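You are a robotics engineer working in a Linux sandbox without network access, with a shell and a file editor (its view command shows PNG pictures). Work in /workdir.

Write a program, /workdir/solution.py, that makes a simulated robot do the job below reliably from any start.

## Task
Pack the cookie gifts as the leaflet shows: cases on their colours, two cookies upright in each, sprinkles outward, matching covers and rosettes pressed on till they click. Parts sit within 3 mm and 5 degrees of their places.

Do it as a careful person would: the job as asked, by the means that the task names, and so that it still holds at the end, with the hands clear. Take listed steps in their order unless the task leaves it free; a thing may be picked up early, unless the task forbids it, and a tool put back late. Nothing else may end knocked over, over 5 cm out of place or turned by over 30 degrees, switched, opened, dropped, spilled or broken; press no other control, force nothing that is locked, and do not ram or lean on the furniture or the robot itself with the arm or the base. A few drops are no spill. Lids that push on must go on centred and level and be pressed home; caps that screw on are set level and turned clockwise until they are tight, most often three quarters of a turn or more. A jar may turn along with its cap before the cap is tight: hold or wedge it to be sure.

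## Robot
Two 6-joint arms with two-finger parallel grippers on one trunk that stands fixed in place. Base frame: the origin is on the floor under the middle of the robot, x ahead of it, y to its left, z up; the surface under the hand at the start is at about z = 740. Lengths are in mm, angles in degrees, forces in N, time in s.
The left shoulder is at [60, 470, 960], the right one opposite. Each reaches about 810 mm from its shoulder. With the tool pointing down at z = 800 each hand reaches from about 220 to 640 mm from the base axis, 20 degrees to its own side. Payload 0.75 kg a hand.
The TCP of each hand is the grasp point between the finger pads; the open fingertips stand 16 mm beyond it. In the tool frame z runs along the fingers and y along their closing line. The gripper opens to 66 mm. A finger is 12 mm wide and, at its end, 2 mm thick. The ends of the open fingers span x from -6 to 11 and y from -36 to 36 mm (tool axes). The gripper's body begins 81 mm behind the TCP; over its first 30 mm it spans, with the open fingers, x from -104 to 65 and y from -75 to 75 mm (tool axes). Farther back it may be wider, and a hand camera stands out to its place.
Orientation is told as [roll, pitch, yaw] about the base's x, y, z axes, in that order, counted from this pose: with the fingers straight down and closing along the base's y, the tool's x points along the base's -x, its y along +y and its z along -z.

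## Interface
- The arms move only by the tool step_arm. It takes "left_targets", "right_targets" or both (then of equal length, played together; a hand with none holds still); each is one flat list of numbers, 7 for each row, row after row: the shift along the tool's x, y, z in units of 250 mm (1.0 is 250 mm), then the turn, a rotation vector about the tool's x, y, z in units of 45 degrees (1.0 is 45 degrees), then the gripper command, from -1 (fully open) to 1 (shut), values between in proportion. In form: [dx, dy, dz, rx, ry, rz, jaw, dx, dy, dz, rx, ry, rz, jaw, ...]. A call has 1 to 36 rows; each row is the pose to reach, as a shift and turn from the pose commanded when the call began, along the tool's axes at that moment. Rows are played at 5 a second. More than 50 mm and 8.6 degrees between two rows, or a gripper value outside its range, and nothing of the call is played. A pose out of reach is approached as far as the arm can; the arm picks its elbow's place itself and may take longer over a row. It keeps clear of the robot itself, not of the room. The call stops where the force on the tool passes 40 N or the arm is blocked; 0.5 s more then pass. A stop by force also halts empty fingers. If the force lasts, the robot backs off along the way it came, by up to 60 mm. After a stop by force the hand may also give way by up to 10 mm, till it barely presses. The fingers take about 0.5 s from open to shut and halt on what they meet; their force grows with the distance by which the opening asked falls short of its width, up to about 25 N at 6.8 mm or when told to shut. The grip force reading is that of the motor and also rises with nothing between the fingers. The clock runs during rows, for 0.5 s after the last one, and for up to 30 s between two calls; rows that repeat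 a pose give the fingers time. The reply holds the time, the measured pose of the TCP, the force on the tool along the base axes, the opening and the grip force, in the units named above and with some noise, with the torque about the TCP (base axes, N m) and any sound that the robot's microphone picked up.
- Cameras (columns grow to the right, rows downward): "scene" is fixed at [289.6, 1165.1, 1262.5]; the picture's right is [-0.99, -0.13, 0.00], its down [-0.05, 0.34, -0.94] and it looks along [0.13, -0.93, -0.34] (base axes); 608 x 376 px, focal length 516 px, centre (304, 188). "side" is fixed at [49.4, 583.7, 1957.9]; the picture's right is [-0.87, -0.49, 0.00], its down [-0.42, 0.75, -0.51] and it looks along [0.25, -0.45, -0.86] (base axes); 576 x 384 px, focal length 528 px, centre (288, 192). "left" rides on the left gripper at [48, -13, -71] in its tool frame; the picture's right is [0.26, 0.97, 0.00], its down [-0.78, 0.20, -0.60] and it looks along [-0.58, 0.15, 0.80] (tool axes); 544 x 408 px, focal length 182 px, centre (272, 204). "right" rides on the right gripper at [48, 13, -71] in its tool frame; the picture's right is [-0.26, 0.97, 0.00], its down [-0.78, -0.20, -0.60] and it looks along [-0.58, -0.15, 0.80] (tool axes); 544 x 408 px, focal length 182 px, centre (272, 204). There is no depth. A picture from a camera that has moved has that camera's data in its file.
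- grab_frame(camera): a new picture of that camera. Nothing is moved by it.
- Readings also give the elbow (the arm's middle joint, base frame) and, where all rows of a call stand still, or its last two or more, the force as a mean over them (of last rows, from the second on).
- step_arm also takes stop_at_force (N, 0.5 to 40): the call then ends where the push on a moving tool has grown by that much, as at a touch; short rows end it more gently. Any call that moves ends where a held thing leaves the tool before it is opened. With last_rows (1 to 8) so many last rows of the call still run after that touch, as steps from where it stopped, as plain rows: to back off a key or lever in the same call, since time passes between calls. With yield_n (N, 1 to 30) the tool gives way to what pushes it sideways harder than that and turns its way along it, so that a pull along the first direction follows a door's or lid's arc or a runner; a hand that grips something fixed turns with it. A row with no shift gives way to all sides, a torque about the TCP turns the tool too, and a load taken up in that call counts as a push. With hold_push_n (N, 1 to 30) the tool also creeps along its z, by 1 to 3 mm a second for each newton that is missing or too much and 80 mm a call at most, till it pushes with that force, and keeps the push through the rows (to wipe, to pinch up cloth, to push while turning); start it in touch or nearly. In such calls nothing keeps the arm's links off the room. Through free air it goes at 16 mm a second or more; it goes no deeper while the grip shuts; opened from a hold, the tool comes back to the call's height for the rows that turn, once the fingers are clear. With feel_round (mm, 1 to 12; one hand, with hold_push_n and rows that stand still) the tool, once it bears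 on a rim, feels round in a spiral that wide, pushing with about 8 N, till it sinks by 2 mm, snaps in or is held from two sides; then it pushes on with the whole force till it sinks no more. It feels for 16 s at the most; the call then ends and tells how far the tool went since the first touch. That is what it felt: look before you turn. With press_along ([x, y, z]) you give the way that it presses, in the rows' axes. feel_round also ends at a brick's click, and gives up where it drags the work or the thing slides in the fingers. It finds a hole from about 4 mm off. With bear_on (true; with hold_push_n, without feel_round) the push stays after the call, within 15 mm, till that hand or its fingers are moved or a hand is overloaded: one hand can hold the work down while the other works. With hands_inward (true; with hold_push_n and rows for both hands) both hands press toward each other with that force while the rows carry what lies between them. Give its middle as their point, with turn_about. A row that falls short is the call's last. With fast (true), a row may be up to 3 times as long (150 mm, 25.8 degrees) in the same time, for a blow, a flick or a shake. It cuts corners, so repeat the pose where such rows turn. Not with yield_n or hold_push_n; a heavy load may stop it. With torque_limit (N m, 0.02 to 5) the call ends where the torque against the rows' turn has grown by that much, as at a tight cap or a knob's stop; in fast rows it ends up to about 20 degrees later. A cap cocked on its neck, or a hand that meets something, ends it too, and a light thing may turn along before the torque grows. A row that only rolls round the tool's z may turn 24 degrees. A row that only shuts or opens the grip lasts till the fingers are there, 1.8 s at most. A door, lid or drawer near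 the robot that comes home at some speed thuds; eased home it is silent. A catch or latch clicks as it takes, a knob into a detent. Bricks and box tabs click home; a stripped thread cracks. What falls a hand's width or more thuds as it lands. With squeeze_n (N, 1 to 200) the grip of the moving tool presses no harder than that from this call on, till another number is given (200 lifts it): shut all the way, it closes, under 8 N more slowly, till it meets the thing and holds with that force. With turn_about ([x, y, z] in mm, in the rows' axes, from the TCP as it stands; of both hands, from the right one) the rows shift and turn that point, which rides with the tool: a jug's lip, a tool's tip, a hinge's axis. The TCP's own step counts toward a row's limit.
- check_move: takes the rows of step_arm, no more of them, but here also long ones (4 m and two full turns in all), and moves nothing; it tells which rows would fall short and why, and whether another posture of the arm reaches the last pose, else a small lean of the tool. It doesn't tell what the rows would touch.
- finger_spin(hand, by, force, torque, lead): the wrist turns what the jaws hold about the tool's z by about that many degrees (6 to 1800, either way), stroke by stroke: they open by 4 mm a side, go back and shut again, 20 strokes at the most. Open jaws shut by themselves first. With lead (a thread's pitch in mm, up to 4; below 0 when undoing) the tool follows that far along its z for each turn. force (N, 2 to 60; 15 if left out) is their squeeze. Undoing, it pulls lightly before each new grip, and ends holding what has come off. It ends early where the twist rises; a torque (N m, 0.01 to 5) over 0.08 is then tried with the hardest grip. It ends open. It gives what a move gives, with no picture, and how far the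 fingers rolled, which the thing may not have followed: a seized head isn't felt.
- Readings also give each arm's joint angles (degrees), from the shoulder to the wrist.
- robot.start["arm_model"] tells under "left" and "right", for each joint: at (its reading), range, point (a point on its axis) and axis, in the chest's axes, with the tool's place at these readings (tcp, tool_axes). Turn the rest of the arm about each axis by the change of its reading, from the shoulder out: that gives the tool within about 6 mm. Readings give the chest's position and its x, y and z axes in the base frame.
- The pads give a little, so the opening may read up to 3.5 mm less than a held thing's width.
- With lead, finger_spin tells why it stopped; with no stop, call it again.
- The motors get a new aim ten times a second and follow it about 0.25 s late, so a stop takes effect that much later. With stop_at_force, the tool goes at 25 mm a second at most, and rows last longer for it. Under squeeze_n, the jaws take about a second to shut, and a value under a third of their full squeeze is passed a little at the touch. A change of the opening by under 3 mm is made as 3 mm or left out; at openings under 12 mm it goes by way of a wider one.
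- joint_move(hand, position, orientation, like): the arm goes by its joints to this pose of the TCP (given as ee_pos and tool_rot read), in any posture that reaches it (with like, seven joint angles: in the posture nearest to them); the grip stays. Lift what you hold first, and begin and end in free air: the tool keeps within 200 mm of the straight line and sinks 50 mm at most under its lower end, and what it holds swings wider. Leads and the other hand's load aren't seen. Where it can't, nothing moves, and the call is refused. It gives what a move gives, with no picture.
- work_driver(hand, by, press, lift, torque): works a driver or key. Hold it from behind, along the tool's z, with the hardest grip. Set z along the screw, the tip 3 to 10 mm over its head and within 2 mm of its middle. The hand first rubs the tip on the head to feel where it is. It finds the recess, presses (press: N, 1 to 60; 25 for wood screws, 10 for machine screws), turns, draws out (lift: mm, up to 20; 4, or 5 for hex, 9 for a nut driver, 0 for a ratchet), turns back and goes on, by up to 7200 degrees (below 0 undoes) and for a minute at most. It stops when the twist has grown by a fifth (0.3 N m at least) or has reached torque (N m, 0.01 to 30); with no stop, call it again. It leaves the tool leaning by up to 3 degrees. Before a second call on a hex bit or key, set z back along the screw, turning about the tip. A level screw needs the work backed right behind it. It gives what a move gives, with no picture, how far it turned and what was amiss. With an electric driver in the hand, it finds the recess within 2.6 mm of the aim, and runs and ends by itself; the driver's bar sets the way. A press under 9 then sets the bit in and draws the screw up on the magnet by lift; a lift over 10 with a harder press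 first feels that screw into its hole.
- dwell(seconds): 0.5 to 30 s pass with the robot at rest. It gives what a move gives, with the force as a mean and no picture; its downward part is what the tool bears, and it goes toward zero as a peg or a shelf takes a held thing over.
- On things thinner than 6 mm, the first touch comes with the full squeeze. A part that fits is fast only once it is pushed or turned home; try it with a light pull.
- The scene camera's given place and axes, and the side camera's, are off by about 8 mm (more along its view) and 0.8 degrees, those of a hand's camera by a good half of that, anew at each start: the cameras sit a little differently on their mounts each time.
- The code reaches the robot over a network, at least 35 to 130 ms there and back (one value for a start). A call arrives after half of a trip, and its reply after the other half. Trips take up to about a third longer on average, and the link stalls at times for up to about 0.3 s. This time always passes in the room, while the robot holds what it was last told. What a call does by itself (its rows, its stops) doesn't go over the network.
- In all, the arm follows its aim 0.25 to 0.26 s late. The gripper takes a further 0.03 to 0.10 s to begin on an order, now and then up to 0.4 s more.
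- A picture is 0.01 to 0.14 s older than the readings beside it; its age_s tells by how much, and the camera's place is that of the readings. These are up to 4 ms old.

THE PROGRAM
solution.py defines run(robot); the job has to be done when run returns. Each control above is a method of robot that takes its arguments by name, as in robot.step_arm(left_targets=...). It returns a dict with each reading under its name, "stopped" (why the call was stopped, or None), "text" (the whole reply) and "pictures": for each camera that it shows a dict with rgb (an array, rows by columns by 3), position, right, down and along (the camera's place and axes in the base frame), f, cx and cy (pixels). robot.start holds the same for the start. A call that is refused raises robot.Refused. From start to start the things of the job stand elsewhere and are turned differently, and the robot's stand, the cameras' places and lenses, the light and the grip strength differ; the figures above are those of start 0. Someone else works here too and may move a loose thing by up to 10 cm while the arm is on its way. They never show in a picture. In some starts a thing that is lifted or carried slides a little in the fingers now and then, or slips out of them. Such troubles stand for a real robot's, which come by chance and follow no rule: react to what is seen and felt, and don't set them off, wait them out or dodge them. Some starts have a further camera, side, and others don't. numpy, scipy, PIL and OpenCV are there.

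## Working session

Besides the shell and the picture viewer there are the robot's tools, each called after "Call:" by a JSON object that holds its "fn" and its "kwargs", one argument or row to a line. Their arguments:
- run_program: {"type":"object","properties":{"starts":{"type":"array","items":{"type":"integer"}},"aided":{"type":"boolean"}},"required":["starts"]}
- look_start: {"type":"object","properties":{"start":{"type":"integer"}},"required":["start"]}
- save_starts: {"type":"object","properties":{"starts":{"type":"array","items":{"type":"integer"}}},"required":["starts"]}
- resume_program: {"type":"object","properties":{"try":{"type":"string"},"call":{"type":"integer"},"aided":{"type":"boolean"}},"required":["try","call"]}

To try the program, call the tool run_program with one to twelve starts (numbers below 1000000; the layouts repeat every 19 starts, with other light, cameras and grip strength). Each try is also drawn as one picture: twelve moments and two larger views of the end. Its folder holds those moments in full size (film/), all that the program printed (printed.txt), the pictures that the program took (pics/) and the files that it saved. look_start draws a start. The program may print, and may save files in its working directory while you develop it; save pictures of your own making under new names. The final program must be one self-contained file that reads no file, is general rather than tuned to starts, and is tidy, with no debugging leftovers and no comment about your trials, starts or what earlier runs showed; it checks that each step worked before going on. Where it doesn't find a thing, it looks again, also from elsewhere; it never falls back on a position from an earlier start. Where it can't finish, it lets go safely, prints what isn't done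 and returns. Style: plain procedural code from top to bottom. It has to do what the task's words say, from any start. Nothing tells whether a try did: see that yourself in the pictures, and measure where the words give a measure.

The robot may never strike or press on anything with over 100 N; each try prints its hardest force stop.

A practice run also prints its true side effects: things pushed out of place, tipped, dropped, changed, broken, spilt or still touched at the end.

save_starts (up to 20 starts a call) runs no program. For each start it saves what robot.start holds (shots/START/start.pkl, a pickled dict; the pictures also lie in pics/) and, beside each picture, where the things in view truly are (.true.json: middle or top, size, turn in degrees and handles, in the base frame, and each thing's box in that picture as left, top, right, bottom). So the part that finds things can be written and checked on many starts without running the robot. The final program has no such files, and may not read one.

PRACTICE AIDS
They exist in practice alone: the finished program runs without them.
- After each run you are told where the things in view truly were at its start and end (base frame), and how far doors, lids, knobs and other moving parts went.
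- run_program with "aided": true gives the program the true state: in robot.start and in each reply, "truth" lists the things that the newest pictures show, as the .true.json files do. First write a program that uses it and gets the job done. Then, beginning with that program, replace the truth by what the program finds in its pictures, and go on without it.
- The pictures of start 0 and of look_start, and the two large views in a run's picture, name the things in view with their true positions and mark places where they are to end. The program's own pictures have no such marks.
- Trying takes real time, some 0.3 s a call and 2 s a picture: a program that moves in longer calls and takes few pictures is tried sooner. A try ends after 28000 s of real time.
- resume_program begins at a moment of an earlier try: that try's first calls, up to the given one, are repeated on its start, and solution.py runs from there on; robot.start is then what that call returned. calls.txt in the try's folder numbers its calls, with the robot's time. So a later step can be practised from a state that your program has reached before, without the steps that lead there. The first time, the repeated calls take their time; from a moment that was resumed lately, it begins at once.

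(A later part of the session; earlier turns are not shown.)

```bash
cd /workdir; cat src/c_*.py src/d_*.py src/e_*.py
```

```text
# ---------------------------------------------------------------- what the things look like
# A shape has edge points, convex solids that hide what is behind them, and coloured patches
# on its top. Its origin is the middle of its underside, and x is its long axis.

COLOURS = ("pink", "red", "teal")
TABLE_Z, BOARD_Z = 740.0, 748.0
BOARD_SIZE = (340.0, 860.0)
POCKET_X = {"pink": -92.0, "red": 0.0, "teal": 92.0}
POCKET_FLOOR, STAND_TOP = 12.0, 19.8
CASE_LEDGE, CASE_DIVIDER, CASE_TOP, SLOT_Y, SLOT_FLOOR = 16.1, 19.5, 24.0, 13.5, 3.0
CASE_LIP, COVER_TOP = (64.9, 45.3), 47.5
COOKIE_RADIUS, RACK_PITCH = 27.0, 36.0
# Where cookies stand. In a case, their sprinkles face its wall.
SLOTS = {"rack": [shift(0, slot * RACK_PITCH, 5) for slot in (-1, 0, 1)],
         "case": [spin(z=turn) @ shift(0, SLOT_Y, SLOT_FLOOR) for turn in (0, 180)]}
# A cookie that has fallen is called a disc; this is the cookie's frame in the disc's.
LYING = shift(-COOKIE_RADIUS, 0, 4) @ spin(y=90) @ spin(z=-90)

# How red, green and blue rise across an edge toward its inner side; "any" takes every change.
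CONTRAST = {"white": (0, .5, .5), "dark": (-.33, -.33, -.33), "wood": (.8, 0, -.8), "teal": (-1, .6, .4),
            "red": (1, -1, 0), "pink": (.2, -1, .8), "gold": (.5, 0, -1), "icing": (-.4, .4, .7),
            "any": (0, 0, 0)}


def line(a, b, inward, contrast, spacing=3.5):
    a, b = np.array(a, float), np.array(b, float)
    count = max(2, round(norm(b - a) / spacing))
    return [np.r_[a + (b - a) * (k + 0.7) / (count + 0.4), unit(b - a), inward, CONTRAST[contrast]]
            for k in range(count)]


def rectangle(length, width, z, contrast, inward=1, x=0.0, y=0.0, spacing=3.5):
    a, b, edges = length / 2, width / 2, []
    for s in (-1, 1):
        edges += line((x - a, y + s * b, z), (x + a, y + s * b, z), (0, -s * inward, 0), contrast, spacing)
        edges += line((x + s * a, y - b, z), (x + s * a, y + b, z), (-s * inward, 0, 0), contrast, spacing)
    return edges


def circle(radius, z, contrast, count):
    rays = [np.array([np.cos(a), np.sin(a), 0]) for a in np.arange(count) * 2 * np.pi / count]
    return [np.r_[radius * r + (0, 0, z), -r[1], r[0], 0, -r, CONTRAST[contrast]] for r in rays]


def rounded(place, radius, angles, contrast):
    """Points of a surface that curves about the place's y; they are edges only where seen at a graze."""
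    rays = [(place @ spin(y=-angle))[:3, 0] for angle in angles]
    return [np.r_[place[:3, 3] + radius * ray, 0, 0, 0, -ray, CONTRAST[contrast]] for ray in rays]


def box(length, width, bottom, top, x=0.0, y=0.0):
    return np.array(list(itertools.product((x - length / 2, x + length / 2), (y - width / 2, y + width / 2),
                                           (bottom, top))))


def walls(outer, inner, bottom, top, x=0.0):
    thick, middle = np.subtract(outer, inner) / 2, np.add(outer, inner) / 4
    return ([box(outer[0], thick[1], bottom, top, x, s * middle[1]) for s in (-1, 1)]
            + [box(thick[0], outer[1], bottom, top, x + s * middle[0]) for s in (-1, 1)])


def patches(colour, z, xs, ys):
    return [(colour, z, x, y) for x in xs for y in ys]


def shape(edges, solids=(), marks=(), period=180):
    edges = np.array(edges)
    corners = np.concatenate([edges[:, :3], *solids])
    planes = [np.resize(np.unique(ConvexHull(s).equations.round(6), axis=0), (12, 4)) for s in solids]
    return dict(points=edges[:, :3], along=edges[:, 3:6], inward=edges[:, 6:9], contrast=edges[:, 9:],
                solids=np.reshape(planes, (-1, 12, 4)), patches=marks, period=period,
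                low=corners.min(0), high=corners.max(0))


def board_shape():
    return shape(rectangle(*BOARD_SIZE, 0, "wood", spacing=10), [box(*BOARD_SIZE, -8, 0)])


def stand_shape():
    edges = rectangle(290, 84, STAND_TOP, "any", spacing=6) + rectangle(290, 84, 0, "dark", spacing=6)
    solids, marks = [box(290, 84, 0, POCKET_FLOOR)], []
    for colour, x in POCKET_X.items():
        edges += rectangle(73.1, 53.4, STAND_TOP, "any", x=x, spacing=4.5)
        edges += rectangle(70.6, 51, POCKET_FLOOR + 0.7, colour, x=x, spacing=4.5)
        solids += walls((106, 84), (73.1, 53.4), 0, STAND_TOP, x)
        marks += patches(colour, 14, (x - 30, x, x + 30), (-20, 0, 20))
        marks += patches("wood", STAND_TOP, (x - 43, x, x + 43), (-33, 33))
    return shape(edges, solids, marks, 360)


def case_shape(colour):
    body, lip, hollow = (70.7, 50.8), CASE_LIP, (58, 38.1)
    edges = rectangle(*lip, CASE_TOP, "white") + rectangle(*hollow, CASE_TOP, "white", -1)
    edges += rectangle(*body, CASE_LEDGE, "any", spacing=5) + rectangle(*body, 0, "any", spacing=5)
    for s in (-1, 1):
        edges += line((-27, 7.9 * s, CASE_DIVIDER), (27, 7.9 * s, CASE_DIVIDER), (0, -s, 0), "white")
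        for t in (-1, 1):
            corner = (s * body[0] / 2, t * body[1] / 2)
            edges += line((*corner, 0), (*corner, CASE_LEDGE), (-s, -t, 0), "any", 5)
    solids = walls(body, hollow, 0, CASE_LEDGE) + walls(lip, hollow, 0, CASE_TOP)
    solids += [box(58, 15.8, 0, CASE_DIVIDER), box(58, 38, 0, SLOT_FLOOR)]
    xs = (-24, -12, 0, 12, 24)
    marks = patches("white", 20, xs, (-4, 4)) + patches("white", 24, xs, (-21, 21))
    marks += patches("white", 24, (-31, 31), (-14, 0, 14)) + patches(colour, 20, xs, (-13.5, 13.5))
    marks += patches(colour, 17, xs, (-24.5, 24.5)) + patches(colour, 17, (-34.5, 34.5), (-14, 0, 14))
    return shape(edges, solids, marks)


def cover_shape(colour):
    a, b, rim = 35.5, 25.6, 8.6
    edges = circle(3, COVER_TOP + 4.5, "white", 10)
    for s in (-1, 1):
        edges += line((-a, 6 * s, COVER_TOP), (a, 6 * s, COVER_TOP), (0, -s, 0), colour)
        edges += line((s * a, -6, COVER_TOP), (s * a, 6, COVER_TOP), (-s, 0, 0), "any", 2)
        for z, up in ((0, 1), (rim, -1)):
            edges += line((-a, s * b, z), (a, s * b, z), (0, 0, up), colour, 4.5)
        for t in (-1, 1):
            edges += line((s * a, 6 * t, rim), (s * a, 6 * t, COVER_TOP), (0, -t, 0), colour)
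            for z, up in ((0, 1), (rim, -1)):
                edges += line((s * a, 7 * t, z), (s * a, b * t, z), (0, 0, up), colour)
    xs = (-31, -22, -13, 13, 22, 31)
    marks = patches(colour, 46, xs, (-3, 0, 3)) + patches("not " + colour, 46, xs, (-12, 12))
    marks += patches("white", 50, (0,), (-1, 0, 1))
    return shape(edges, [box(2 * a, 2 * b, 0, COVER_TOP)], marks)


def rack_shape(full=False):
    edges = rectangle(80, 110, 20, "any", spacing=5) + rectangle(80, 110, 0, "dark", spacing=5)
    marks = []
    for y in (-RACK_PITCH, 0, RACK_PITCH):
        edges += rectangle(56, 10, 20, "dark", y=y)
        marks += patches("icing", 50, (-16, -8, 0, 8, 16), (y,)) if full else []
        marks += patches("wood", 20, (-35, 35), (y - 12, y + 12))
    return shape(edges, [box(80, 110, 0, 20)], marks)


def cookie_outline(frame, trim=0.0):
    """Edges and solids of a cookie: five plain lobes below, five iced ones on top, its sprinkles toward +y."""
    middle, edges = frame @ shift(0, -1, COOKIE_RADIUS), []
    for lobe in (middle @ spin(y=around) @ shift(22.8 - trim) for around in range(18, 163, 36)):
        for y in (-2.1, -0.7, 0.7, 2.1):
            edges += rounded(lobe @ shift(y=y), 6.1, range(-70, 71, 10), "any")
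        for rim in (lobe @ spin(y=angle) @ shift(6.1, y) for angle in range(-75, 76, 25) for y in (-3, 3)):
            edges.append(np.r_[rim[:3, 3], rim[:3, 2], -rim[:3, 0], CONTRAST["any"]])
    for around in range(196, 345, 4):
        wave = np.radians(10 * (around - 270))
        rim = middle @ spin(y=around) @ shift(26.5 - trim + 1.1 * np.cos(wave)) @ spin(y=22 * np.sin(wave)) @ spin(x=90)
        edges += rounded(rim @ shift(z=-3), 0.8, range(-90, 0, 10), "any")
        edges += rounded(rim @ shift(z=2.7), 0.8, range(0, 91, 10), "any")
    for y in (-3.2, 3.7):
        border = carry(middle, [(-26, y, 3.8), (-14, y, 1.2), (8, y, 6), (26, y, 6.5)])
        edges += [e for a, b in zip(border, border[1:]) for e in line(a, b, frame[:3, 2], "icing", 2.5)]
    solids = [carry(middle @ spin(x=90), [e[:3] for z in (-half, half) for e in circle(radius, z, "any", 10)])
              for radius, half in ((26, 1.8), (22.5, 2.7))]
    return edges, solids


def cookie_shape():
    marks = patches("icing", 50, (-16, -8, 0, 8, 16), (-2, 0.5)) + patches("not icing", 50, (-12, 0, 12), (-12, 10))
    return shape(*cookie_outline(np.eye(4)), marks)


def disc_shape():
    marks = patches("icing", 7, (10,), (-20, -10, 0, 10, 20)) + patches("icing", 7, (17,), (-14, -5, 5, 14))
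    marks += patches("icing", 7, (23,), (-6, 0, 6)) + patches("gold", 7, (-2,), (-22, -8, 8, 22))
    marks += patches("gold", 7, (-14,), (-17, 0, 17)) + patches("gold", 7, (-23,), (0,))
    for x, y, *_ in circle(33, 0, "any", 14):
        marks.append(("not icing" if x > 0 else "not gold", 5, x, y))
    return shape(*cookie_outline(LYING, 0.7), marks, 360)


def cookie_end_shape(side):
    """The end of a cookie at this side of its x, where an iced lobe stands over a plain one."""
    edges = []
    for around, radius, contrast in ((18, 22.4, "wood"), (-18, 20.3 if side > 0 else 23.1, "icing")):
        for y in np.linspace(-3, 1, 6):
            lobe = level(0, y, COOKIE_RADIUS, 90 - 90 * side) @ spin(y=around) @ shift(radius)
            edges += rounded(lobe, 6.1, range(-70, 71, 10), contrast)
    return shape(edges)


def rosette_shape():
    edges = circle(4, 14, "any", 14)
    for turn in range(0, 360, 45):
        for y in (-2.8, -0.9, 0.9, 2.8):
            edges += rounded(spin(z=turn) @ shift(15.4, y, 8), 2.6, range(-60, 61, 10), "gold")
        for s in (-1, 1):
            edges += line(*carry(spin(z=turn), [(15, 3.75 * s, 8), (18, 3.75 * s, 8), (0, -s, 0)]), "gold")
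    hull = [e[:3] for e in circle(14, 0, "any", 5) + circle(12, 13.5, "any", 5)]
    marks = [("gold", 8, *e[:2]) for e in circle(12, 0, "any", 12) + circle(7, 0, "any", 6)]
    marks += [("not gold", 4, *e[:2]) for e in circle(24, 0, "any", 12)]
    return shape(edges, [np.array(hull)], marks, 45)


FINGER_EDGES = (((8.39, 0.21, 16.39), (2.96, 0.08, 16.15), (0, 0, -1)),
                ((-2.87, 0.48, 12.15), (-21.48, 5.62, -39.94), (1, 0, 0)),
                ((9.16, 4.53, 11.36), (16.2, 19.17, -22.88), (-1, 0, 0)),
                ((8.27, 0.71, -21.99), (9.45, 6.65, -40.72), (1, 0, 0)),
                ((1.77, 6.15, -55.92), (12.71, 7.67, -55.52), (0, 0, -1)),
                ((-18.6, 7.77, -59.09), (-18.65, 7.8, -63.67), (1, 0, 0)))
FINGER_HULL = np.array([(-3.5, -0.3, 17), (9.5, -0.3, 17), (-3.5, 3.5, 17), (9.5, 3.5, 17),
                        (-34, 7, -66), (22, 7, -66), (-34, 44, -66), (29, 44, -66), (-9, 0.2, -22), (9, 0.2, -22)])
TIPS = shift(3, 0, 16)                              # the middle between the fingertips, in the tool's frame


def fingers_shape(width):
    """Both fingers at this opening, in the tool's frame."""
    edges, solids = [], []
    for s in (-1, 1):
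        flip, half = np.array([1, s, 1]), np.array([0, width / 2, 0])
        for a, b, inward in FINGER_EDGES:
            edges += line((a + half) * flip, (b + half) * flip, inward, "dark", 1.2)
        solids.append((FINGER_HULL + half) * flip)
    return shape(edges), shape(edges, solids)["solids"]


# ---------------------------------------------------------------- fitting shapes to pictures

BOARD_COLOUR = np.array([200.0, 165.0, 120.0])


def look(hand):
    """A new view from this hand's camera."""
    arm = ARM[hand]
    picture = ROBOT["link"].grab_frame(camera=hand)["pictures"][hand]
    return dict(hand=hand, q=arm["q"],
                image=np.asarray(picture["rgb"], np.float32) * arm["gain"].astype(np.float32),
                focal=picture["f"], centre=np.array([picture["cx"], picture["cy"]]) - 0.5,
                fingers=fingers_shape(arm["width"]))


def view_tool(view):
    return forward(view["hand"], view["q"] + ARM[view["hand"]]["offset"])


def view_camera(view):
    return view_tool(view) @ ARM[view["hand"]]["mount"]


def project(view, points):
    return points[..., :2] / np.maximum(points[..., 2:], 1e-3) * view["focal"] + view["centre"]


def in_picture(view, points, margin=3):
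    pixels = project(view, points)
    size = np.array(view["image"].shape[1::-1])
    return (points[..., 2] > 15) & np.all((pixels > margin) & (pixels < size - 1 - margin), -1)


def hidden(points, solids):
    """Which points (camera frame) lie behind one of the solids (planes in the camera frame)."""
    slope = np.tensordot(points, solids[..., :3], (1, 2))
    reach = -(solids[..., 3] + 0.1) / np.where(abs(slope) < 1e-9, 1e-9, slope)
    enter = np.where(slope < 0, reach, 0).max(2, initial=0)
    leave = np.where(slope < 0, 1, reach).min(2, initial=1)
    return (enter < leave).any(1)


def blockers(view, things):
    """The solids of the fingers and of these things, in the view's camera frame."""
    camera = view_camera(view)
    return np.concatenate([view["fingers"][1] @ ARM[view["hand"]]["mount"]]
                          + [t["shape"]["solids"] @ inv(t["pose"]) @ camera for t in things])


def finger_mask(view):
    if "mask" not in view:
        height, width = view["image"].shape[:2]
        grid = np.stack(np.meshgrid(np.arange(1.5, width, 4), np.arange(1.5, height, 4)), -1)
        rays = np.c_[(grid.reshape(-1, 2) - view["centre"]) / view["focal"], np.ones(grid.size // 2)]
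        mask = hidden(rays * 500, blockers(view, [])).reshape(grid.shape[:2])
        view["mask"] = cv2.resize(mask.astype(np.float32), (width, height))
    return view["mask"]


def sample(image, pixels):
    pixels = pixels.astype(np.float32)
    return cv2.remap(image, pixels[..., 0], pixels[..., 1], cv2.INTER_LINEAR, borderMode=cv2.BORDER_REPLICATE)


def outline(view, form, seen, solids):
    """The visible edge points of a shape at a pose in the camera frame: numbers, pixels, normals."""
    points = carry(seen, form["points"])
    along, inward = form["along"] @ seen[:3, :3].T, form["inward"] @ seen[:3, :3].T
    smooth = ~along.any(1)
    along[smooth] = np.cross(inward[smooth], unit(points[smooth]))
    ids = np.flatnonzero(in_picture(view, points) & (~smooth | (abs(np.sum(inward * unit(points), 1)) < 0.09)))
    ids = ids[~hidden(points[ids], np.concatenate([solids, form["solids"] @ inv(seen)]))]
    pixels = project(view, points[ids])
    along, inward = (project(view, points[ids] + 0.1 * way[ids]) - pixels for way in (along, inward))
    normals = unit(along[:, ::-1] * (-1, 1))
    return ids, pixels, normals * np.where(np.sum(inward * normals, 1) < 0, -1, 1)[:, None]


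def find_edges(view, contrast, pixels, normals, radius):
    """How far along each normal the best matching edge lies; NaN where there is none."""
    step = max(0.5, radius / 16)
    count = int(round(radius / step)) + 2
    offsets = np.arange(-count, count + 1) * step
    spots = pixels[:, None] + offsets[:, None] * normals[:, None]
    across = normals[:, None, ::-1] * (-1, 1) * max(1, step)
    values = sum(sample(view["image"], spots + k * across) for k in (-1, 0, 1)) / 3
    change = values[:, 4:] - values[:, :-4]
    strength = np.where(contrast.any(1)[:, None], np.sum(change * contrast[:, None], 2), 0.58 * norm(change))
    strength /= values.mean((1, 2))[:, None] + 25
    if radius > 12 and view.get("masked", True):
        covered = sample(finger_mask(view), spots)
        strength *= (covered[:, 4:] + covered[:, :-4]) < 0.01
    low, mid, high, offsets = strength[:, :-2], strength[:, 1:-1], strength[:, 2:], offsets[3:-3]
    peaks = np.where((mid > low) & (mid >= high) & (mid > 0.06), np.minimum(mid, 0.35), 0)
    best = np.arange(len(pixels)), np.argmax(peaks * np.exp(-0.85 * (offsets / radius) ** 2), 1)
    between = (low[best] - high[best]) / np.minimum(low[best] - 2 * mid[best] + high[best], -1e-9)
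    return np.where(peaks[best] > 0, offsets[best[1]] + 0.5 * step * between, np.nan)


def match(view, form, seen, solids, radius):
    """Edge offsets of a shape (pixels), and how they change with a twist of the shape."""
    ids, pixels, normals = outline(view, form, seen, solids)
    if not len(ids):
        return np.zeros(0), np.zeros((0, 6))
    points = carry(seen, form["points"][ids])
    pull = np.c_[normals, -np.sum(normals * points[:, :2], 1) / points[:, 2]] * view["focal"] / points[:, 2:]
    pull = pull @ seen[:3, :3]
    return (find_edges(view, form["contrast"][ids], pixels, normals, radius),
            np.c_[pull, np.radians(np.cross(form["points"][ids], pull))])


def adjust(sightings, poses_of, spread, radii, x=None):
    """Fits the unknowns x (expected 0, give or take spread) to the edges in the pictures.

    sightings lists (view, shape, hiding solids); poses_of(x) gives each shape's pose in its camera's
    frame. Returns x, and for each sighting how many edge points fit and how many are in view.
    """
    x = np.zeros(len(spread)) if x is None else x.copy()
    prior = np.diag(1 / np.square(spread))
    for radius in radii:
        poses = np.array(poses_of(x))
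        steps = np.array([np.linalg.inv(poses) @ poses_of(x + 0.01 * e) for e in np.eye(len(x))])
        chain = np.concatenate([steps[..., :3, 3], np.degrees(steps[..., [2, 0, 1], [1, 2, 0]])], -1) / 0.01
        found = [match(view, form, seen, solids, radius) for (view, form, solids), seen in zip(sightings, poses)]
        offsets = np.concatenate([f[0] for f in found])
        slopes = np.concatenate([f[1] @ chain[:, k].T for k, f in enumerate(found)])
        good, step = ~np.isnan(offsets), np.zeros(len(x))
        for scale in radius * np.array([0.6, 0.4, 0.25, 0.18]):
            rest = offsets[good] - slopes[good] @ step
            weighed = slopes[good].T / (1 + (rest / scale) ** 2) ** 2 / (2.5 * scale) ** 2
            step = np.linalg.solve(weighed @ slopes[good] + prior, weighed @ offsets[good] - prior @ x)
        x += step
    fits = [(np.sum(abs(f[0] - f[1] @ chain[:, k].T @ step) < 1.0), len(f[0])) for k, f in enumerate(found)]
    return x, np.array(fits)


# ---------------------------------------------------------------- calibration

def calibrate_mount(hand, views):
    """Finds the camera's true place on the hand from the fingers, which stand out in the mean of all views."""
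    view = dict(views[0], image=np.mean([v["image"] for v in views], 0), masked=False)
    form, given = view["fingers"][0], ARM[hand]["given_mount"]
    spread = np.array([3, 3, 6, 0.35, 0.35, 0.35])
    sighting, results = [(view, form, form["solids"])], []
    for start in itertools.product((-4, 0, 4), (-4, 0, 4), (-12, -4, 4, 12), (0,), (0,), (0,)):
        x, fits = adjust(sighting, lambda x: [inv(given @ twist(x))], spread, (24, 12, 6, 3, 2.5), np.array(start, float))
        results.append((fits[0, 0], list(x)))
    ARM[hand]["mount"] = ARM[hand]["finger_mount"] = given @ twist(max(results)[1])
    say('mount', max(results)[0], np.round(max(results)[1], 1))  #dbg


def nudged(thing, step):
    """The thing's pose after a small step in its free directions."""
    full = np.zeros(6)
    full[thing["free"]] = step
    return thing["pose"] @ twist(full)


def calibrate_arms(views, things, radii, slack):
    """Fits the joint offsets of both arms and the poses of these things to all views at once."""
    arm_spread = np.array([1.5, 1.5, 1.5, 3, 3, 3, 0.3, 0.3, 0.3, 0.15, 0.15, 0.15])
    spread = np.concatenate([arm_spread, arm_spread] + [np.array(slack)[t["free"]] for t in things])
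    cuts = np.cumsum([12, 12] + [len(t["free"]) for t in things])[:-1]
    sightings = [(v, t["shape"], blockers(v, [o for o in things if o is not t])) for v in views for t in things]

    def poses_of(x):
        parts = np.split(x, cuts)
        arms = dict(zip(HANDS, parts))
        places = [nudged(t, step) for t, step in zip(things, parts[2:])]
        cameras = [forward(v["hand"], v["q"] + arms[v["hand"]][:6]) @ ARM[v["hand"]]["finger_mount"]
                   @ twist(arms[v["hand"]][6:]) for v in views]
        return [inv(camera) @ place for camera in cameras for place in places]

    x = np.zeros(len(spread))
    for k, hand in enumerate(HANDS):
        x[12 * k:12 * k + 12] = np.r_[ARM[hand]["offset"], untwist(inv(ARM[hand]["finger_mount"]) @ ARM[hand]["mount"])]
    parts = np.split(adjust(sightings, poses_of, spread, radii, x)[0], cuts)
    for hand, part in zip(HANDS, parts):
        ARM[hand].update(offset=part[:6], mount=ARM[hand]["finger_mount"] @ twist(part[6:]))
    for thing, step in zip(things, parts[2:]):
        thing["pose"] = nudged(thing, step)


def board_colour(view, board):
    """The colour of the board's lit parts in this view."""
    grid = np.stack(np.meshgrid(np.arange(-160, 161, 8), np.arange(-420, 421, 8), 0), -1).reshape(-1, 3)
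    points = carry(inv(view_camera(view)) @ board["pose"], grid)
    pixels = project(view, points[in_picture(view, points)])[None]
    colours = sample(view["image"], pixels)[0][sample(finger_mask(view), pixels)[0] < 0.01]
    return np.median(colours[colours[:, 0] >= np.percentile(colours[:, 0], 40)], 0)


# ---------------------------------------------------------------- searching for things

FLAT, ANY_WAY = [0, 1, 2, 5], [0, 1, 2, 3, 4, 5]    # the directions in which a fit may move a thing
SPRINKLED = 0.18


def ramp(value, zero, one):
    return np.clip((value - zero) / (one - zero), 0, 1)


def colour_map(view, colour):
    """How much each pixel looks like this colour, from 0 to 1."""
    if "colours" not in view:
        r, g, b = cv2.split(cv2.GaussianBlur(view["image"], (0, 0), 0.6) + 4)
        hue = (g - b) / (abs(r - np.minimum(g, b)) + 2)
        rose = ramp(hue, 0.36, 0.22) * ramp(g / r, 0.92, 0.82) * ramp(r, 35, 55)
        view["colours"] = dict(
            white=ramp(np.minimum(b, g) / r, 0.7, 0.82) * ramp(g, 90, 140) * ramp(b / r, 1.2, 1.08),
            teal=ramp(g / r, 1.02, 1.15) * ramp(b / g, 1.08, 1.0),
            pink=rose * ramp(b / r, 0.3, 0.55), red=rose * ramp(b / r, 0.72, 0.45),
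            wood=ramp(hue, 0.2, 0.33) * ramp(g / r, 0.92, 0.86),
            icing=ramp(g / r, 0.85, 0.91) * ramp(b / g, 0.92, 0.85) * ramp(g, 65, 100),
            pale=ramp(g / r, 0.76, 0.86) * ramp(g / r, 1.3, 1.15),
            gold=ramp(b / r, 0.46, 0.34) * ramp(g / r, 0.45, 0.6))
    return 1 - view["colours"][colour[4:]] if colour.startswith("not ") else view["colours"][colour]


def plan_view(views, colour, z, corner, size, cell):
    """The colour map of a level plane, seen from above and averaged over the views."""
    total, weight = np.full(size[::-1], 0.003, np.float32), np.full(size[::-1], 0.01, np.float32)
    for view in views:
        plane = (inv(view_camera(view)) @ shift(*corner, z))[:3, [0, 1, 3]] * (cell, cell, 1)
        lens = np.array([[view["focal"], 0, view["centre"][0]], [0, view["focal"], view["centre"][1]], [0, 0, 1]])
        depth = plane[2, 0] * np.arange(size[0]) + plane[2, 1] * np.arange(size[1])[:, None] + plane[2, 2]
        value, clear = (cv2.warpPerspective(image, lens @ plane, size, flags=cv2.INTER_LINEAR | cv2.WARP_INVERSE_MAP)
                        for image in (colour_map(view, colour), 1 - finger_mask(view)))
        clear *= (depth > 20) * (250 / np.maximum(depth, 120)) ** 2
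        total += value * clear
        weight += clear
    return total / weight


def patch_spots(form):
    return np.reshape([(x, y, z) for _, z, x, y in form["patches"]], (-1, 3))


def turned_round(form, z):
    """Level attitudes of a shape at this height."""
    step = min(7.5, 270 / norm(patch_spots(form)[:, :2]).max())
    return [level(0, 0, z, yaw) for yaw in np.arange(0, form["period"], step)]


def tipped(form, tilt):
    """Attitudes of a shape that is tipped by this much, any way, and rests on the board or on a low thing."""
    tips = [spin(y=tilt) @ spin(z=way) for way in range(0, form["period"] if tilt else 1, 30)]
    return [level(0, 0, floor - carry(tip, form["points"])[:, 2].min(), yaw) @ tip
            for tip in tips for floor in BOARD_Z + np.array([-2, 10, 22]) for yaw in range(0, 360, 15)]


def likely_places(views, form, centre, half, attitudes, count):
    """The poses within centre +- half at which the shape's patches match best, in one of these attitudes."""
    cell, maps = 2.5, {}
    spots = np.array([carry(attitude, patch_spots(form)) for attitude in attitudes])
    margin = int(abs(spots[..., :2]).max() / cell) + 2
    inner = (2 * np.array(half) / cell).astype(int)
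    corner, size = np.subtract(centre, half) - margin * cell, tuple(int(n) for n in inner + 2 * margin)
    best, which = np.zeros(inner[::-1], np.float32), np.zeros(inner[::-1], int)
    for k, cells in enumerate(np.round(spots / (cell, cell, 1)).astype(int) + (margin, margin, 0)):
        score = 0
        for (colour, *_), (i, j, z) in zip(form["patches"], cells):
            if (colour, z) not in maps:
                maps[colour, z] = plan_view(views, colour, z, corner, size, cell)
            score = score + maps[colour, z][j:j + inner[1], i:i + inner[0]]
        which[score > best] = k
        best = np.maximum(best, score)
    places = []
    for _ in range(count):
        j, i = np.unravel_index(np.argmax(best), best.shape)
        places.append(shift(*(corner + (np.array([i, j]) + margin) * cell)) @ attitudes[which[j, i]])
        cv2.circle(best, (int(i), int(j)), 6, 0, -1)
    return places


def refine(views, thing, others, reach=6.0, spread=(8, 8, 4, 6, 6, 10)):
    """The thing's pose fitted to its edges, the share of them that fit, and how many were in view."""
    sightings = [(view, thing["shape"], blockers(view, others)) for view in views]
    eyes = [inv(view_camera(view)) for view in views]
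    depth = min(norm(carry(eye, thing["pose"][:3, 3])) for eye in eyes)
    radius = max(3.0, reach * views[0]["focal"] / depth)
    x, fits = adjust(sightings, lambda x: [eye @ nudged(thing, x) for eye in eyes],
                     np.array(spread)[thing["free"]], np.geomspace(radius, 2.5, 5))
    fit, seen = fits.sum(0)
    return dict(pose=nudged(thing, x), share=fit / max(seen, 1), seen=seen)


def face_colours(view, place, spots, others):
    """Those of the spots (frame of the place) that are in view, and their red, green and blue."""
    points = carry(inv(view_camera(view)) @ place, spots)
    clear = in_picture(view, points) & ~hidden(points, blockers(view, others))
    return spots[clear], sample(view["image"], project(view, points)[None])[0][clear].T + 4


def speckled(colours):
    """How much pink specks stand out among these colours; from SPRINKLED on, they are sprinkles."""
    r, g, b = colours
    pink = (r - 2 * g + b) / (r + 16)
    return np.percentile(pink, 98.5) - np.median(pink) if len(pink) else 0.0


def refine_disc(views, disc, others, **how):
    """Fits a loose disc. Its outline tells little of its turn and its height; icing and sprinkles show how it lies."""
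    face = np.array([(x, y, 7) for x in range(-21, 22) for y in range(-21, 22) if np.hypot(x, y) < 21.5])
    iced_way, face_up = np.zeros(3), False
    for view in views:
        spots, (r, g, b) = face_colours(view, disc["pose"], face, others)
        if len(spots) > 0.7 * len(face) and unit((inv(disc["pose"]) @ view_camera(view))[:3, 3])[2] > 0.45:
            pale = np.minimum(b / r, 0.8) - r / 1000
            iced = pale > np.percentile(pale, 58)
            iced_way += (iced - iced.mean()) @ spots
            face_up |= speckled((r, g, b)) > SPRINKLED
    slant, flip = (9, shift(z=8) @ spin(x=180)) if face_up else (-8, np.eye(4))
    turn = np.degrees(np.arctan2(iced_way[1], iced_way[0])) + slant if iced_way.any() else 0
    free = [0, 1, 5] if disc["free"] == FLAT else disc["free"]
    fit = refine(views, dict(disc, pose=disc["pose"] @ spin(z=turn) @ flip, free=free), others, **how)
    return dict(fit, pose=fit["pose"] @ flip)


def colour_share(views, form, place, others):
    """How well the shape's patches that are in view show their colours, from 0 to 1."""
    values = []
    for view in views:
        points = carry(inv(view_camera(view)) @ place, patch_spots(form))
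        clear = in_picture(view, points) & ~hidden(points, blockers(view, others))
        pixels = np.round(project(view, points)).astype(int)
        values += [colour_map(view, form["patches"][k][0])[pixels[k, 1], pixels[k, 0]] for k in np.flatnonzero(clear)]
    return float(np.sum(values) + 0.5) / (len(values) + 1)
```

```bash
cd /workdir; cat src/f_*.py src/g_*.py
```

```text
# ---------------------------------------------------------------- the scene

THINGS = {}
LOOSE = ("case", "cover", "rosette", "disc")


def add_thing(name, kind, form, place, colour=None, base=None):
    THINGS[name] = dict(name=name, kind=kind, colour=colour, shape=form, pose=place, base=base,
                        free=FLAT, sure=True, tries=0)
    return THINGS[name]


def of_kind(*kinds):
    return [t for t in THINGS.values() if t["kind"] in kinds]


def family(thing):
    """The thing and all that sits in it or on it."""
    return [thing] + [u for t in THINGS.values() if t["base"] == thing["name"] for u in family(t)]


def others(*things):
    return [t for t in THINGS.values() if t["kind"] != "board" and all(t["name"] != u["name"] for u in things)]


def load_of(hand):
    return next((t for t in THINGS.values() if "held" in t and t["hand"] == hand), None)


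def vacant_slots(*holders):
    """The sites (base, seat) in these racks or cases in which no cookie stands."""
    return [(base, seat) for base in holders for seat in SLOTS[base["kind"]]
            if all(apart(base["pose"] @ seat, t["pose"])[0] > 10 for t in family(base)[1:])]


def lose(thing):
    """Notes that a thing may have fallen."""
    thing.update(base=None, sure=False)
    if thing["kind"] == "cookie":
        thing.update(kind="disc", shape=disc_shape(), pose=thing["pose"] @ inv(LYING))


@contextlib.contextmanager
def counted(thing):
    """Counts the tries with a thing that go wrong, so that the next one goes about it differently."""
    thing["tries"] += 1
    yield
    thing["tries"] -= 1


def relocate(thing, place):
    change = place @ inv(thing["pose"])
    for member in family(thing):
        member["pose"] = twist(untwist(change @ member["pose"]))


def assembly(thing):
    """One shape for the thing's whole family. In the stand's shade, white and icing are just pale."""
    shaded = dict(white="pale", icing="pale") if root_of(thing)["kind"] == "stand" else {}
    parts = [(t["shape"], inv(thing["pose"]) @ t["pose"]) for t in family(thing)]
    form = dict(thing["shape"], patches=[], points=np.concatenate([carry(T, f["points"]) for f, T in parts]),
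                contrast=np.concatenate([f["contrast"] for f, _ in parts]),
                solids=np.concatenate([f["solids"] @ inv(T) for f, T in parts]))
    for key in ("along", "inward"):
        form[key] = np.concatenate([f[key] @ T[:3, :3].T for f, T in parts])
    for k, (part, T) in enumerate(parts):
        for colour, z, x, y in part["patches"]:
            spot = carry(T, (x, y, z))
            spots_above = [carry(inv(U), spot) for _, U in parts[k + 1:]]
            if not any(np.all(abs(s[:2]) < f["high"][:2] + 2) for s, (f, _) in zip(spots_above, parts[k + 1:])):
                form["patches"].append((shaded.get(colour, colour), round(spot[2]), *spot[:2]))
    return form


def footprint(thing, place):
    return carry(place, box(*(2 * thing["shape"]["high"][:2]), 0, 0))


def on_board(thing, place, margin=0.0):
    spots = carry(inv(THINGS["board"]["pose"]), footprint(thing, place))[:, :2]
    return bool(np.all(abs(spots) < np.array(BOARD_SIZE) / 2 - margin))


def over_board(place, margin):
    """Whether what falls from this place lands on the board."""
    return bool(np.all(abs(carry(inv(THINGS["board"]["pose"]), place[:3, 3])[:2]) < np.array(BOARD_SIZE) / 2 - margin))


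def resting(thing, place):
    """The ways (pose, free directions) in which a thing may lie there: flat, or tipped over the board's edge."""
    flat, board = level(*place[:2, 3], BOARD_Z, yaw_of(place)), THINGS["board"]["pose"]
    local = carry(inv(board), flat[:3, 3])[:2]
    axis = np.argmax(abs(local) - np.array(BOARD_SIZE) / 2)
    beyond, outward = abs(local[axis]) - BOARD_SIZE[axis] / 2, board[:3, axis] * np.sign(local[axis])
    if beyond < -8 or thing["kind"] not in LOOSE:
        return [(flat, FLAT)]
    extent = max((footprint(thing, flat) - flat[:3, 3]) @ outward) if thing["kind"] != "rosette" else 15.0
    hinge = shift(*(flat[:3, 3] - beyond * outward))
    angle = np.degrees(np.arctan2(BOARD_Z - TABLE_Z, max(extent + beyond, 15)))
    ways = [(flat, FLAT)] * int(beyond < 8)
    ways += [(hinge @ pose(turn=np.cross((0, 0, angle), outward)) @ inv(hinge) @ flat, ANY_WAY)] * int(beyond < extent + 6)
    return ways + [(shift(z=TABLE_Z - BOARD_Z) @ flat, ANY_WAY)] * int(beyond > extent - 6)


def best_fit(views, thing, starts, possible=None, **how):
    """The best of the fits that begin at these (pose, free directions), scored by edges and colours together."""
    form, rest = assembly(thing), others(*family(thing))
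    fitter = refine_disc if thing["kind"] == "disc" and "held" not in thing else refine
    fits = [dict(pose=thing["pose"], free=thing["free"], share=0, colour=0, seen=0, score=0)]
    for start, free in starts:
        fit = fitter(views, dict(shape=form, pose=start, free=free), rest, **how)
        fit.update(free=free, colour=colour_share(views, form, fit["pose"], rest))
        fit["score"] = (fit["share"] + fit["colour"]) * min(1, fit["seen"] / (20 * len(views))) ** 0.5
        if possible is None or possible(thing, fit["pose"]):
            fits.append(fit)
    return max(fits, key=lambda f: f["score"])


def convincing(fit):
    return fit["score"] > 1.05 and fit["share"] > 0.42


def thorough_fit(views, thing, starts, **how):
    """The best fit; unless that is a very good one, fits that begin all round it have their chance as well."""
    fit = best_fit(views, thing, starts, **how)
    if fit["share"] < 0.9:
        ring = [spin(z=way) @ shift(4.5) @ spin(z=-way) for way in range(0, 360, 60)]
        starts = [(fit["pose"] @ step @ spin(z=turn), fit["free"]) for step in ring for turn in start_turns(thing)]
        fit = max(fit, best_fit(views, thing, starts, **how), key=lambda f: f["score"])
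    return fit


def start_turns(thing):
    return (0, 15, -15) if thing["kind"] == "rosette" else (0,)


def unclaimed(places, thing):
    """Those of the places at which nothing else is known to be."""
    known = [t for t in others(*family(thing)) if t["sure"] and "held" not in t]
    middle = (0, 0, min(thing["shape"]["high"][2] / 2, 8))
    return [place for place in places if distance_to(carry(place, [middle]), known) > 0.6 * middle[2]]


def candidates(views, thing, centre, half, count):
    """Where near the centre the thing may lie, as (pose, free directions)."""
    form = assembly(thing)
    places = unclaimed(likely_places(views, form, centre, half, turned_round(form, BOARD_Z), count + 8), thing)
    return [way for place in places[:count] for turn in start_turns(thing)
            for way in resting(thing, place @ spin(z=turn))]


def accept(thing, fit):
    """Takes over a fit, if it is convincing; the thing's frame stays turned as it was, as far as it can."""
    say('fit', thing['name'], *((untwist(inv(thing['pose'])@fit['pose']@spin(z=wrap(yaw_of(fit["pose"]) - yaw_of(thing["pose"]),thing['shape']['period'])-yaw_of(fit["pose"]) + yaw_of(thing["pose"]))).round(1), 'share %.2f col %.2f n %d'%(fit['share'],fit['colour'],fit['seen'])) if 'pose' in fit else ()), '' if convincing(fit) else 'BAD')  #dbg
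    if not convincing(fit):
        return False
    turned = yaw_of(inv(thing["pose"]) @ fit["pose"])
    relocate(thing, fit["pose"] @ spin(z=wrap(turned, thing["shape"]["period"]) - turned))
    thing.update(free=fit["free"], sure=True)
    return True


def root_of(thing):
    return root_of(THINGS[thing["base"]]) if thing["base"] else thing


def locate(views, thing, half=14):
    """Finds a thing that stands on the table, at most half away from where it was."""
    near = candidates(views, thing, thing["pose"][:2, 3], (half, half), 2 if half < 30 else 4)
    return accept(thing, thorough_fit(views, thing, [(thing["pose"], thing["free"])] + near))


def can_lean(thing, place):
    """Whether a thing can rest like this: inside nothing, and touching something or standing on its edge."""
    around = [t for t in others(thing) if t["sure"]]
    points, floor = carry(place, thing["shape"]["points"]), BOARD_Z if on_board(thing, place) else TABLE_Z
    if points[:, 2].min() < floor - 4 or distance_to(points, around) < -5 or not unclaimed([place], thing):
        return False
    return distance_to(carry(place, bulk(thing)), around) < 5 or tilt_of(place) > 80


def locate_fallen(views, thing, half):
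    """Finds a thing that may have fallen from where it was, and may lean on something."""
    form, centre = thing["shape"], thing["pose"][:2, 3]
    places = [shift(z=-fall) @ thing["pose"] for fall in range(0, 50, 8)]
    for tilt in range(0, 91 if thing["kind"] == "disc" else 55, 18):
        places += unclaimed(likely_places(views, form, centre, (half, half), tipped(form, tilt), 8), thing)[:2]
    fit = best_fit(views, thing, [(place, ANY_WAY) for place in places], can_lean, spread=(8, 8, 8, 12, 12, 12))
    for _ in range(2):
        nudges = [(fit["pose"] @ twist(step), ANY_WAY) for step in np.r_[np.eye(6), -np.eye(6)] * (3, 3, 4, 9, 9, 9)]
        fit = max(fit, best_fit(views, thing, nudges, can_lean, reach=4), key=lambda f: f["score"])
    starts = [way for way in resting(thing, fit["pose"]) if unclaimed(way[:1], thing)]
    flat = thorough_fit(views, thing, starts + candidates(views, thing, centre, (half, half), 3))
    say('fallen', 'flat %.2f any %.2f' % (flat['score'], fit['score']), 'tilt %.0f' % tilt_of(fit['pose']), fit['pose'][:3, 3].round())  #dbg
    if fit["score"] < flat["score"] + 0.08 or (tilt_of(fit["pose"]) < 5 and fit["pose"][2, 3] < BOARD_Z + 5):
        return accept(thing, flat)
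    if tilt_of(fit["pose"]) < 5:
        fit.update(pose=level(*fit["pose"][:3, 3], yaw_of(fit["pose"])), free=FLAT)
    return accept(thing, fit)


def locate_in_slot(views, disc):
    """Tells whether a fallen cookie has dropped into a slot near by, where it may lean. Then it is a cookie again."""
    cookie, fits = dict(disc, kind="cookie", shape=cookie_shape(), pose=disc["pose"] @ LYING), []
    for base, seat in vacant_slots(*of_kind("rack", "case")):
        slot = base["pose"] @ seat
        for lean in (0, -11, 11) if norm((slot - cookie["pose"])[:2, 3]) < 45 else ():
            place = slot @ pose((0, 0, 7), (lean, 0, 0)) @ shift(z=-7)
            place = place @ spin(z=180 * (place[:3, 1] @ cookie["pose"][:3, 1] < 0))
            fit = best_fit(views, cookie, [(place, ANY_WAY)], reach=4, spread=(2, 2, 2, 4, 4, 4))
            say('in slot', base['name'], lean, untwist(inv(place) @ fit['pose']).round(1), 'share %.2f col %.2f n %d' % (fit['share'], fit['colour'], fit['seen']))  #dbg
            if convincing(fit) and fit["colour"] > 0.6:
                held_by = base["name"] if base["kind"] == "rack" and not lean else None
                fits.append((0.1 * bool(lean) - fit["score"], len(fits), held_by, place))
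    if fits:
        _, _, held_by, place = min(fits)
        disc.update(cookie, pose=place, base=held_by, free=FLAT, sure=True)
    return bool(fits)


def locate_part(views, thing):
    """Finds any thing near where it was: a cookie by its rack, a gift by itself, as it has play in the stand."""
    root = root_of(thing)
    if root is thing or root["kind"] != "stand":
        return locate(views, root)
    case = next(t for t in of_kind("case") if any(u is thing for u in family(t)))
    before = case["pose"]
    near = likely_places(views, assembly(case), before[:2, 3], (9, 9), turned_round(case["shape"], before[2, 3]), 1)[0]
    if not accept(case, thorough_fit(views, case, [(before, FLAT), (near, FLAT)], reach=4)):
        return locate(views, root)
    moved = shift(*(case["pose"] - before)[:3, 3])
    relocate(case, inv(moved) @ case["pose"])
    relocate(root, moved @ root["pose"])
    return True


# ---------------------------------------------------------------- moving clear of things

HIGH_Z = 880.0                                      # an empty hand at this height passes over everything


def box_points(low, high, spacing):
    """Points on the surface of a box."""
    axes = [np.linspace(a, b, int((b - a) / spacing) + 2) for a, b in zip(low, high)]
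    points = np.stack(np.meshgrid(*axes), -1).reshape(-1, 3)
    return points[np.any((points == low) | (points == high), 1)]


def finger_points(width):
    depths = np.array([0, 4, 8, 13, 19, 26, 34, 44, 56, 70, 83])[:, None, None] / 83
    rings = FINGER_HULL[:4] * (1 - depths) + FINGER_HULL[4:8] * depths
    points = np.concatenate([rings, (rings + rings[:, [1, 3, 0, 2]]) / 2]).reshape(-1, 3) + (0, width / 2, 0)
    return np.concatenate([points, points * (1, -1, 1)])


HAND_BODY = np.concatenate([box_points((-104, -75, -111), (65, 75, -81), 18),
                            box_points((30, -35, -100), (68, 35, -58), 18),
                            box_points((-104, -75, -200), (75, 75, -112), 40)])


def bulk(thing):
    return box_points(thing["shape"]["low"], thing["shape"]["high"], 12)


def distance_to(points, things):
    """How near the points come to any of the things."""
    least = 1000.0
    for thing in things:
        local = carry(inv(thing["pose"]), points)
        local = local[norm(local - np.clip(local, thing["shape"]["low"], thing["shape"]["high"])) < 50]
        if len(local):
            solids = thing["shape"]["solids"]
            least = min(least, (solids[..., :3] @ local.T + solids[..., 3:]).max(1).min())
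    return least


def room_for_body(T):
    """How far the gripper's body stays from the board, the things and the leaflet behind the board."""
    points = carry(T, HAND_BODY)
    x, y, z = carry(inv(THINGS["board"]["pose"]), points).T
    leaflet = np.maximum(BOARD_SIZE[0] / 2 + 60 + 0.45 * z - x, abs(y) - 260)
    return min(z.min(), leaflet.min(), distance_to(points, others()))


def room_for_hand(T, width, obstacles):
    """How far the hand stays from the obstacles; the fingertips may come right down to the board."""
    fingers = carry(T, finger_points(width))
    floor = min(distance_to(fingers, of_kind("board")), fingers[:, 2].min() - TABLE_Z)
    return min(distance_to(fingers, obstacles), floor + 5.5, room_for_body(T) - 8)


def leaning(x, y, z, yaw, lean=0.0, toward=0.0):
    """A tool pose whose fingers point down and by lean toward the given bearing."""
    return pose((x, y, z), carry(spin(z=toward), (0, -lean, 0))) @ spin(z=yaw) @ DOWN


def raised(hand, T, z):
    """The pose at no less than this height, drawn toward the shoulder as far as the arm's reach demands."""
    T = shift(z=max(z - T[2, 3], 0)) @ T
    d = wrist_of(T) - SHOULDER[hand]
    excess = norm(d[:2]) - np.sqrt(REACH ** 2 - d[2] ** 2)
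    return shift(*(-max(excess, 0) * unit(d[:2]))) @ T


def park(hand):
    load = load_of(hand)
    travel(hand, leaning(260, SIDE[hand] * 490, 860 if load else 1000, 0), load)


def passes(hand, goals, load):
    """Whether hand and load clear everything between the first of these poses and the last."""
    points = np.concatenate([finger_points(ARM[hand]["width"]), carry(load["held"], bulk(load))])
    start, end = (inverse(hand, T) - ARM[hand]["offset"] for T in goals)
    for q in [start] + path_to(hand, start, end, 15):
        T = forward(hand, q + ARM[hand]["offset"])
        spots = carry(T, points)
        if spots[:, 2].min() < BOARD_Z + 12 or distance_to(spots, others(load)) < 16 or room_for_body(T) < 15:
            return False
    return True


def travel(hand, goal, load=None):
    """Moves to a pose over everything, once the other hand is away. A load is carried as low as may be."""
    other = HANDS[1 - HANDS.index(hand)]
    if SIDE[other] * tool_pose(other)[1, 3] < 400 and SIDE[hand] * goal[1, 3] < 400:
        park(other)
    ends = tool_pose(hand), goal
    far, turned = apart(*ends)
    if far < 25 and turned < 15:
        return move(hand, goal, stride=12)
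    z = HIGH_Z
    if load:
        z = next((z for z in np.arange(min(T[2, 3] for T in ends), 940, 10)
                  if passes(hand, [raised(hand, T, z) for T in ends], load)), 940)
    return move(hand, *[raised(hand, T, z) for T in ends if T[2, 3] < z - 2], goal, stride=28 if load else 38)


# ---------------------------------------------------------------- choosing how to take a thing

# The height of the fingertips over a thing's underside, the opening on the way there, and its width.
GRIP_Z = {"case": 11.5, "cookie": 39.0, "disc": 1.0, "cover": 20.0, "rosette": 7.0, "stand": 13.0}
OPENING = {"case": 66.0, "cookie": 20.0, "disc": 66.0, "cover": 66.0, "rosette": 52.0, "stand": 38.0}
WIDTH = {"case": 50.8, "cookie": 8.3, "disc": 55.0, "cover": 51.2, "rosette": 34.0, "stand": 18.5}
ROUND = ("rosette", "disc")
STEP_BACK = 55.0                                    # from a grasp to where the hand looks at it
SHOVE_GAP = 8.0                                     # between the fingers and a case that they are about to shove
LAST_RESORT = 150.0                                 # the extra cost of a grasp that a case may slip from


def grasp_at(z, turn, lean, roll=0.0, x=0.0, y=0.0):
    """The tool in a thing's frame: turned about the vertical, leaning about its closing line, rolled across it."""
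    rise = 6.5 * abs(np.sin(np.radians(lean))) + 22 * abs(np.sin(np.radians(roll)))
    return shift(x, y, z + rise) @ spin(z=turn) @ spin(x=roll) @ spin(y=lean) @ DOWN @ inv(TIPS)


def true_grasps(kind):
    """Grasps with the pads flat on the thing, and what each costs. A disc is taken slantwise, to be stood up."""
    if kind == "disc":
        return [(abs(lean - 40) + 0.05 * turn, grasp_at(GRIP_Z[kind], turn, way * lean, x=-0.1 * lean))
                for turn, way in ((0, 1), (180, -1)) for lean in range(32, 57, 4)]
    turns = range(0, 360, 45 if kind == "rosette" else 180)
    return [(abs(lean), grasp_at(GRIP_Z[kind], turn, lean)) for turn in turns for lean in range(-28, 29, 4)]


def rough_grasps(kind):
    """Grasps that reach farther; the thing turns to the pads as they close."""
    if kind == "rosette":
        return [(abs(lean), grasp_at(GRIP_Z[kind], turn, lean))
                for turn in range(0, 360, 15) for lean in range(-44, 45, 4)]
    if kind == "disc":
        return [(abs(lean) + 4 * z, grasp_at(z, turn, lean))
                for z in (1, 4.5) for turn in range(0, 360, 18) for lean in range(-52, 53, 4)]
    grasps = []
    for skew, roll in itertools.product((0, -9, 9, -18, 18), (0, -8, 8, -14, 14, -20, 20, -26, 26)):
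        slant = abs(skew) + abs(roll)
        if slant < 27 and (kind == "cover" or abs(roll) < 9):
            cost = 1.2 * abs(skew) + 2 * abs(roll) + LAST_RESORT * (kind == "case" and slant > 9)
            for z, turn, x in itertools.product((5, 12) if kind == "case" else (16,), (0, 180), (0, -14, 14)):
                y = 0.04 * roll * np.cos(np.radians(turn))
                grasps += [(cost + z + 0.5 * abs(x) + abs(lean), grasp_at(z, turn + skew, lean, roll, x, y))
                           for lean in range(-48, 49, 6)]
    return grasps


def effort(hand, T):
    """What it costs to work at a pose and a step back from it: the straighter the arm, the less exact it is."""
    if not (reachable(hand, T) and reachable(hand, T @ shift(z=-STEP_BACK))):
        return np.inf
    return 0.6 * max(norm(wrist_of(T) - SHOULDER[hand]) - 560, 0)


def plan_placing(thing, place, targets):
    """The cheapest way (cost, hand, grasp, target's number) to take a thing from a place straight to a target."""
    ways = []
    for hand in HANDS:
        for cost, grasp in true_grasps(thing["kind"]):
            cost += effort(hand, place @ grasp)
            for k, target in enumerate(targets) if cost < np.inf else ():
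                roll = inverse(hand, place @ grasp)[5] - inverse(hand, target @ grasp)[5]
                ways.append((cost + effort(hand, target @ grasp) + 0.02 * abs(roll), hand, grasp, k))
    obstacles = [t for t in others(thing) if t["name"] != thing["base"]]
    for cost, hand, grasp, k in sorted((w for w in ways if w[0] < np.inf), key=lambda w: w[0])[:80]:
        if room_for_hand(place @ grasp, OPENING[thing["kind"]], obstacles) > 3 and room_for_body(targets[k] @ grasp) > 6:
            return cost, hand, grasp, k
    return np.inf, None, None, None


def free_spots(thing, keep_clear):
    """Level poses on the board with some room around them, and how much; the nearest first."""
    board, around, spots = THINGS["board"]["pose"], others(thing), []
    turns = [t for t in sorted(range(-180, 180, 30), key=abs) if wrap(t, thing["shape"]["period"]) == t]
    for x, y in itertools.product(np.arange(-125, 60, 15), np.arange(-400, 401, 20)):
        spot = carry(board, (x, y, 0))
        spots.append((norm(spot[:2] - thing["pose"][:2, 3]) + 0.5 * x, tuple(spot)))
    for _, spot in sorted(spots):
        if distance_to(np.add([spot], (0, 0, 8)), around + keep_clear) > 30:
            for turn in turns:
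                place = level(*spot, yaw_of(thing["pose"]) + turn)
                if on_board(thing, place, 3):
                    points = carry(place, bulk(thing))
                    yield place, min(distance_to(points, around), distance_to(points, keep_clear) - 12)


def squared(thing, held):
    """The thing's pose in the tool's frame once it has turned and moved to lie flat between the pads."""
    middle = carry(held, (0, 0, GRIP_Z[thing["kind"]]))
    turn = np.cross(held[:3, 1], (0, np.sign(held[1, 1]), 0)) * (thing["kind"] not in ROUND)
    return pose(middle * (1, 0, 1), unit(turn) * np.degrees(np.arcsin(norm(turn)))) @ shift(*-middle) @ held


def cheapest_grasps(thing, grasps, opening):
    """A few ways (cost, hand, grasp) for each hand that have room; other ones after a try that failed."""
    ways, skip = [], thing["tries"] % 4
    for hand in HANDS:
        costs = sorted(((cost + effort(hand, thing["pose"] @ grasp), hand, grasp) for cost, grasp in grasps),
                       key=lambda way: way[0])
        roomy = (way for way in costs
                 if way[0] < np.inf and room_for_hand(thing["pose"] @ way[2], opening, others(thing)) > 2)
        ways += list(itertools.islice(roomy, 5 + skip))[-5:]
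    return sorted(ways, key=lambda way: way[0])


def plan_fetching(thing, ways, targets, keep_clear):
    """One of the ways (hand, grasp, spot) to take a thing to a free spot from which it can go to a target."""
    spots = list(free_spots(thing, keep_clear))
    for limit, gap, goals in ((20, 24, targets), (35, 16, targets), (50, 12, targets), (1000, 12, [])):
        for spot in (place for place, room in spots if room > gap):
            for cost, hand, grasp in ways:
                T = spot @ inv(squared(thing, inv(grasp)))
                if (cost - ways[0][0] + effort(hand, T) < limit
                        and room_for_hand(T, OPENING[thing["kind"]], others(thing)) > 5):
                    if not goals or plan_placing(thing, spot, goals)[0] < limit + 10:
                        return hand, grasp, spot
                    break
    raise Trouble(f"there is no way to fetch the {thing['name']}")


def touches_behind(case, turn):
    """Places for the shut fingers just off the middle of the case's side that faces -y, once turned so."""
    side, touches = footprint(case, spin(z=-turn))[:, 1].min(), []
    for yaw, lean in itertools.product(range(0, 360, 15), range(-52, 53, 4)):
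        touch = grasp_at(4, yaw, lean)
        points = carry(touch, finger_points(0))
        points = points[points[:, 2] < CASE_TOP + 4]
        front = points[points[:, 1] > points[:, 1].max() - 1.5].mean(0)
        touches.append((abs(lean) + 0.2 * abs(wrap(yaw, 90)),
                        spin(z=turn) @ shift(-front[0], side - front[1] - SHOVE_GAP) @ touch))
    return touches


def awkwardness(case, place):
    """What it would cost to take a case that has come to lie about there."""
    grasps, costs = rough_grasps("case"), []
    for turn in (-8, 8):
        ways = cheapest_grasps(dict(case, pose=place @ spin(z=turn)), grasps, OPENING["case"])
        costs.append(ways[0][0] if ways else 2 * LAST_RESORT)
    return np.mean(costs) + 0.5 * min(norm(place[:3, 3] - shoulder) for shoulder in SHOULDER.values())


def plan_shoving(case):
    """A way (hand, touch, stroke) to shove a case, square to one of its sides, to a better place; or None."""
    best, plan = awkwardness(case, case["pose"]) - 10, None
    for turn in range(0, 360, 90):
        push = (case["pose"] @ spin(z=turn))[:3, 1]
        ways = cheapest_grasps(case, touches_behind(case, turn), 0)
        for length in (25, 50, 75, 100):
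            place, stroke = shift(*(length * push)) @ case["pose"], (length + SHOVE_GAP) * push
            ends = [shift(*stroke) @ case["pose"] @ touch for _, _, touch in ways]
            ways = [way for way, T in zip(ways, ends)
                    if effort(way[1], T) < np.inf and room_for_hand(T, 0, others(case)) > 2]
            if not ways or not on_board(case, place, -10) or distance_to(carry(place, bulk(case)), others(case)) < 12:
                break
            cost = awkwardness(case, place)
            if cost < best:
                best, plan = cost, (*ways[0][1:], stroke)
    return plan
```

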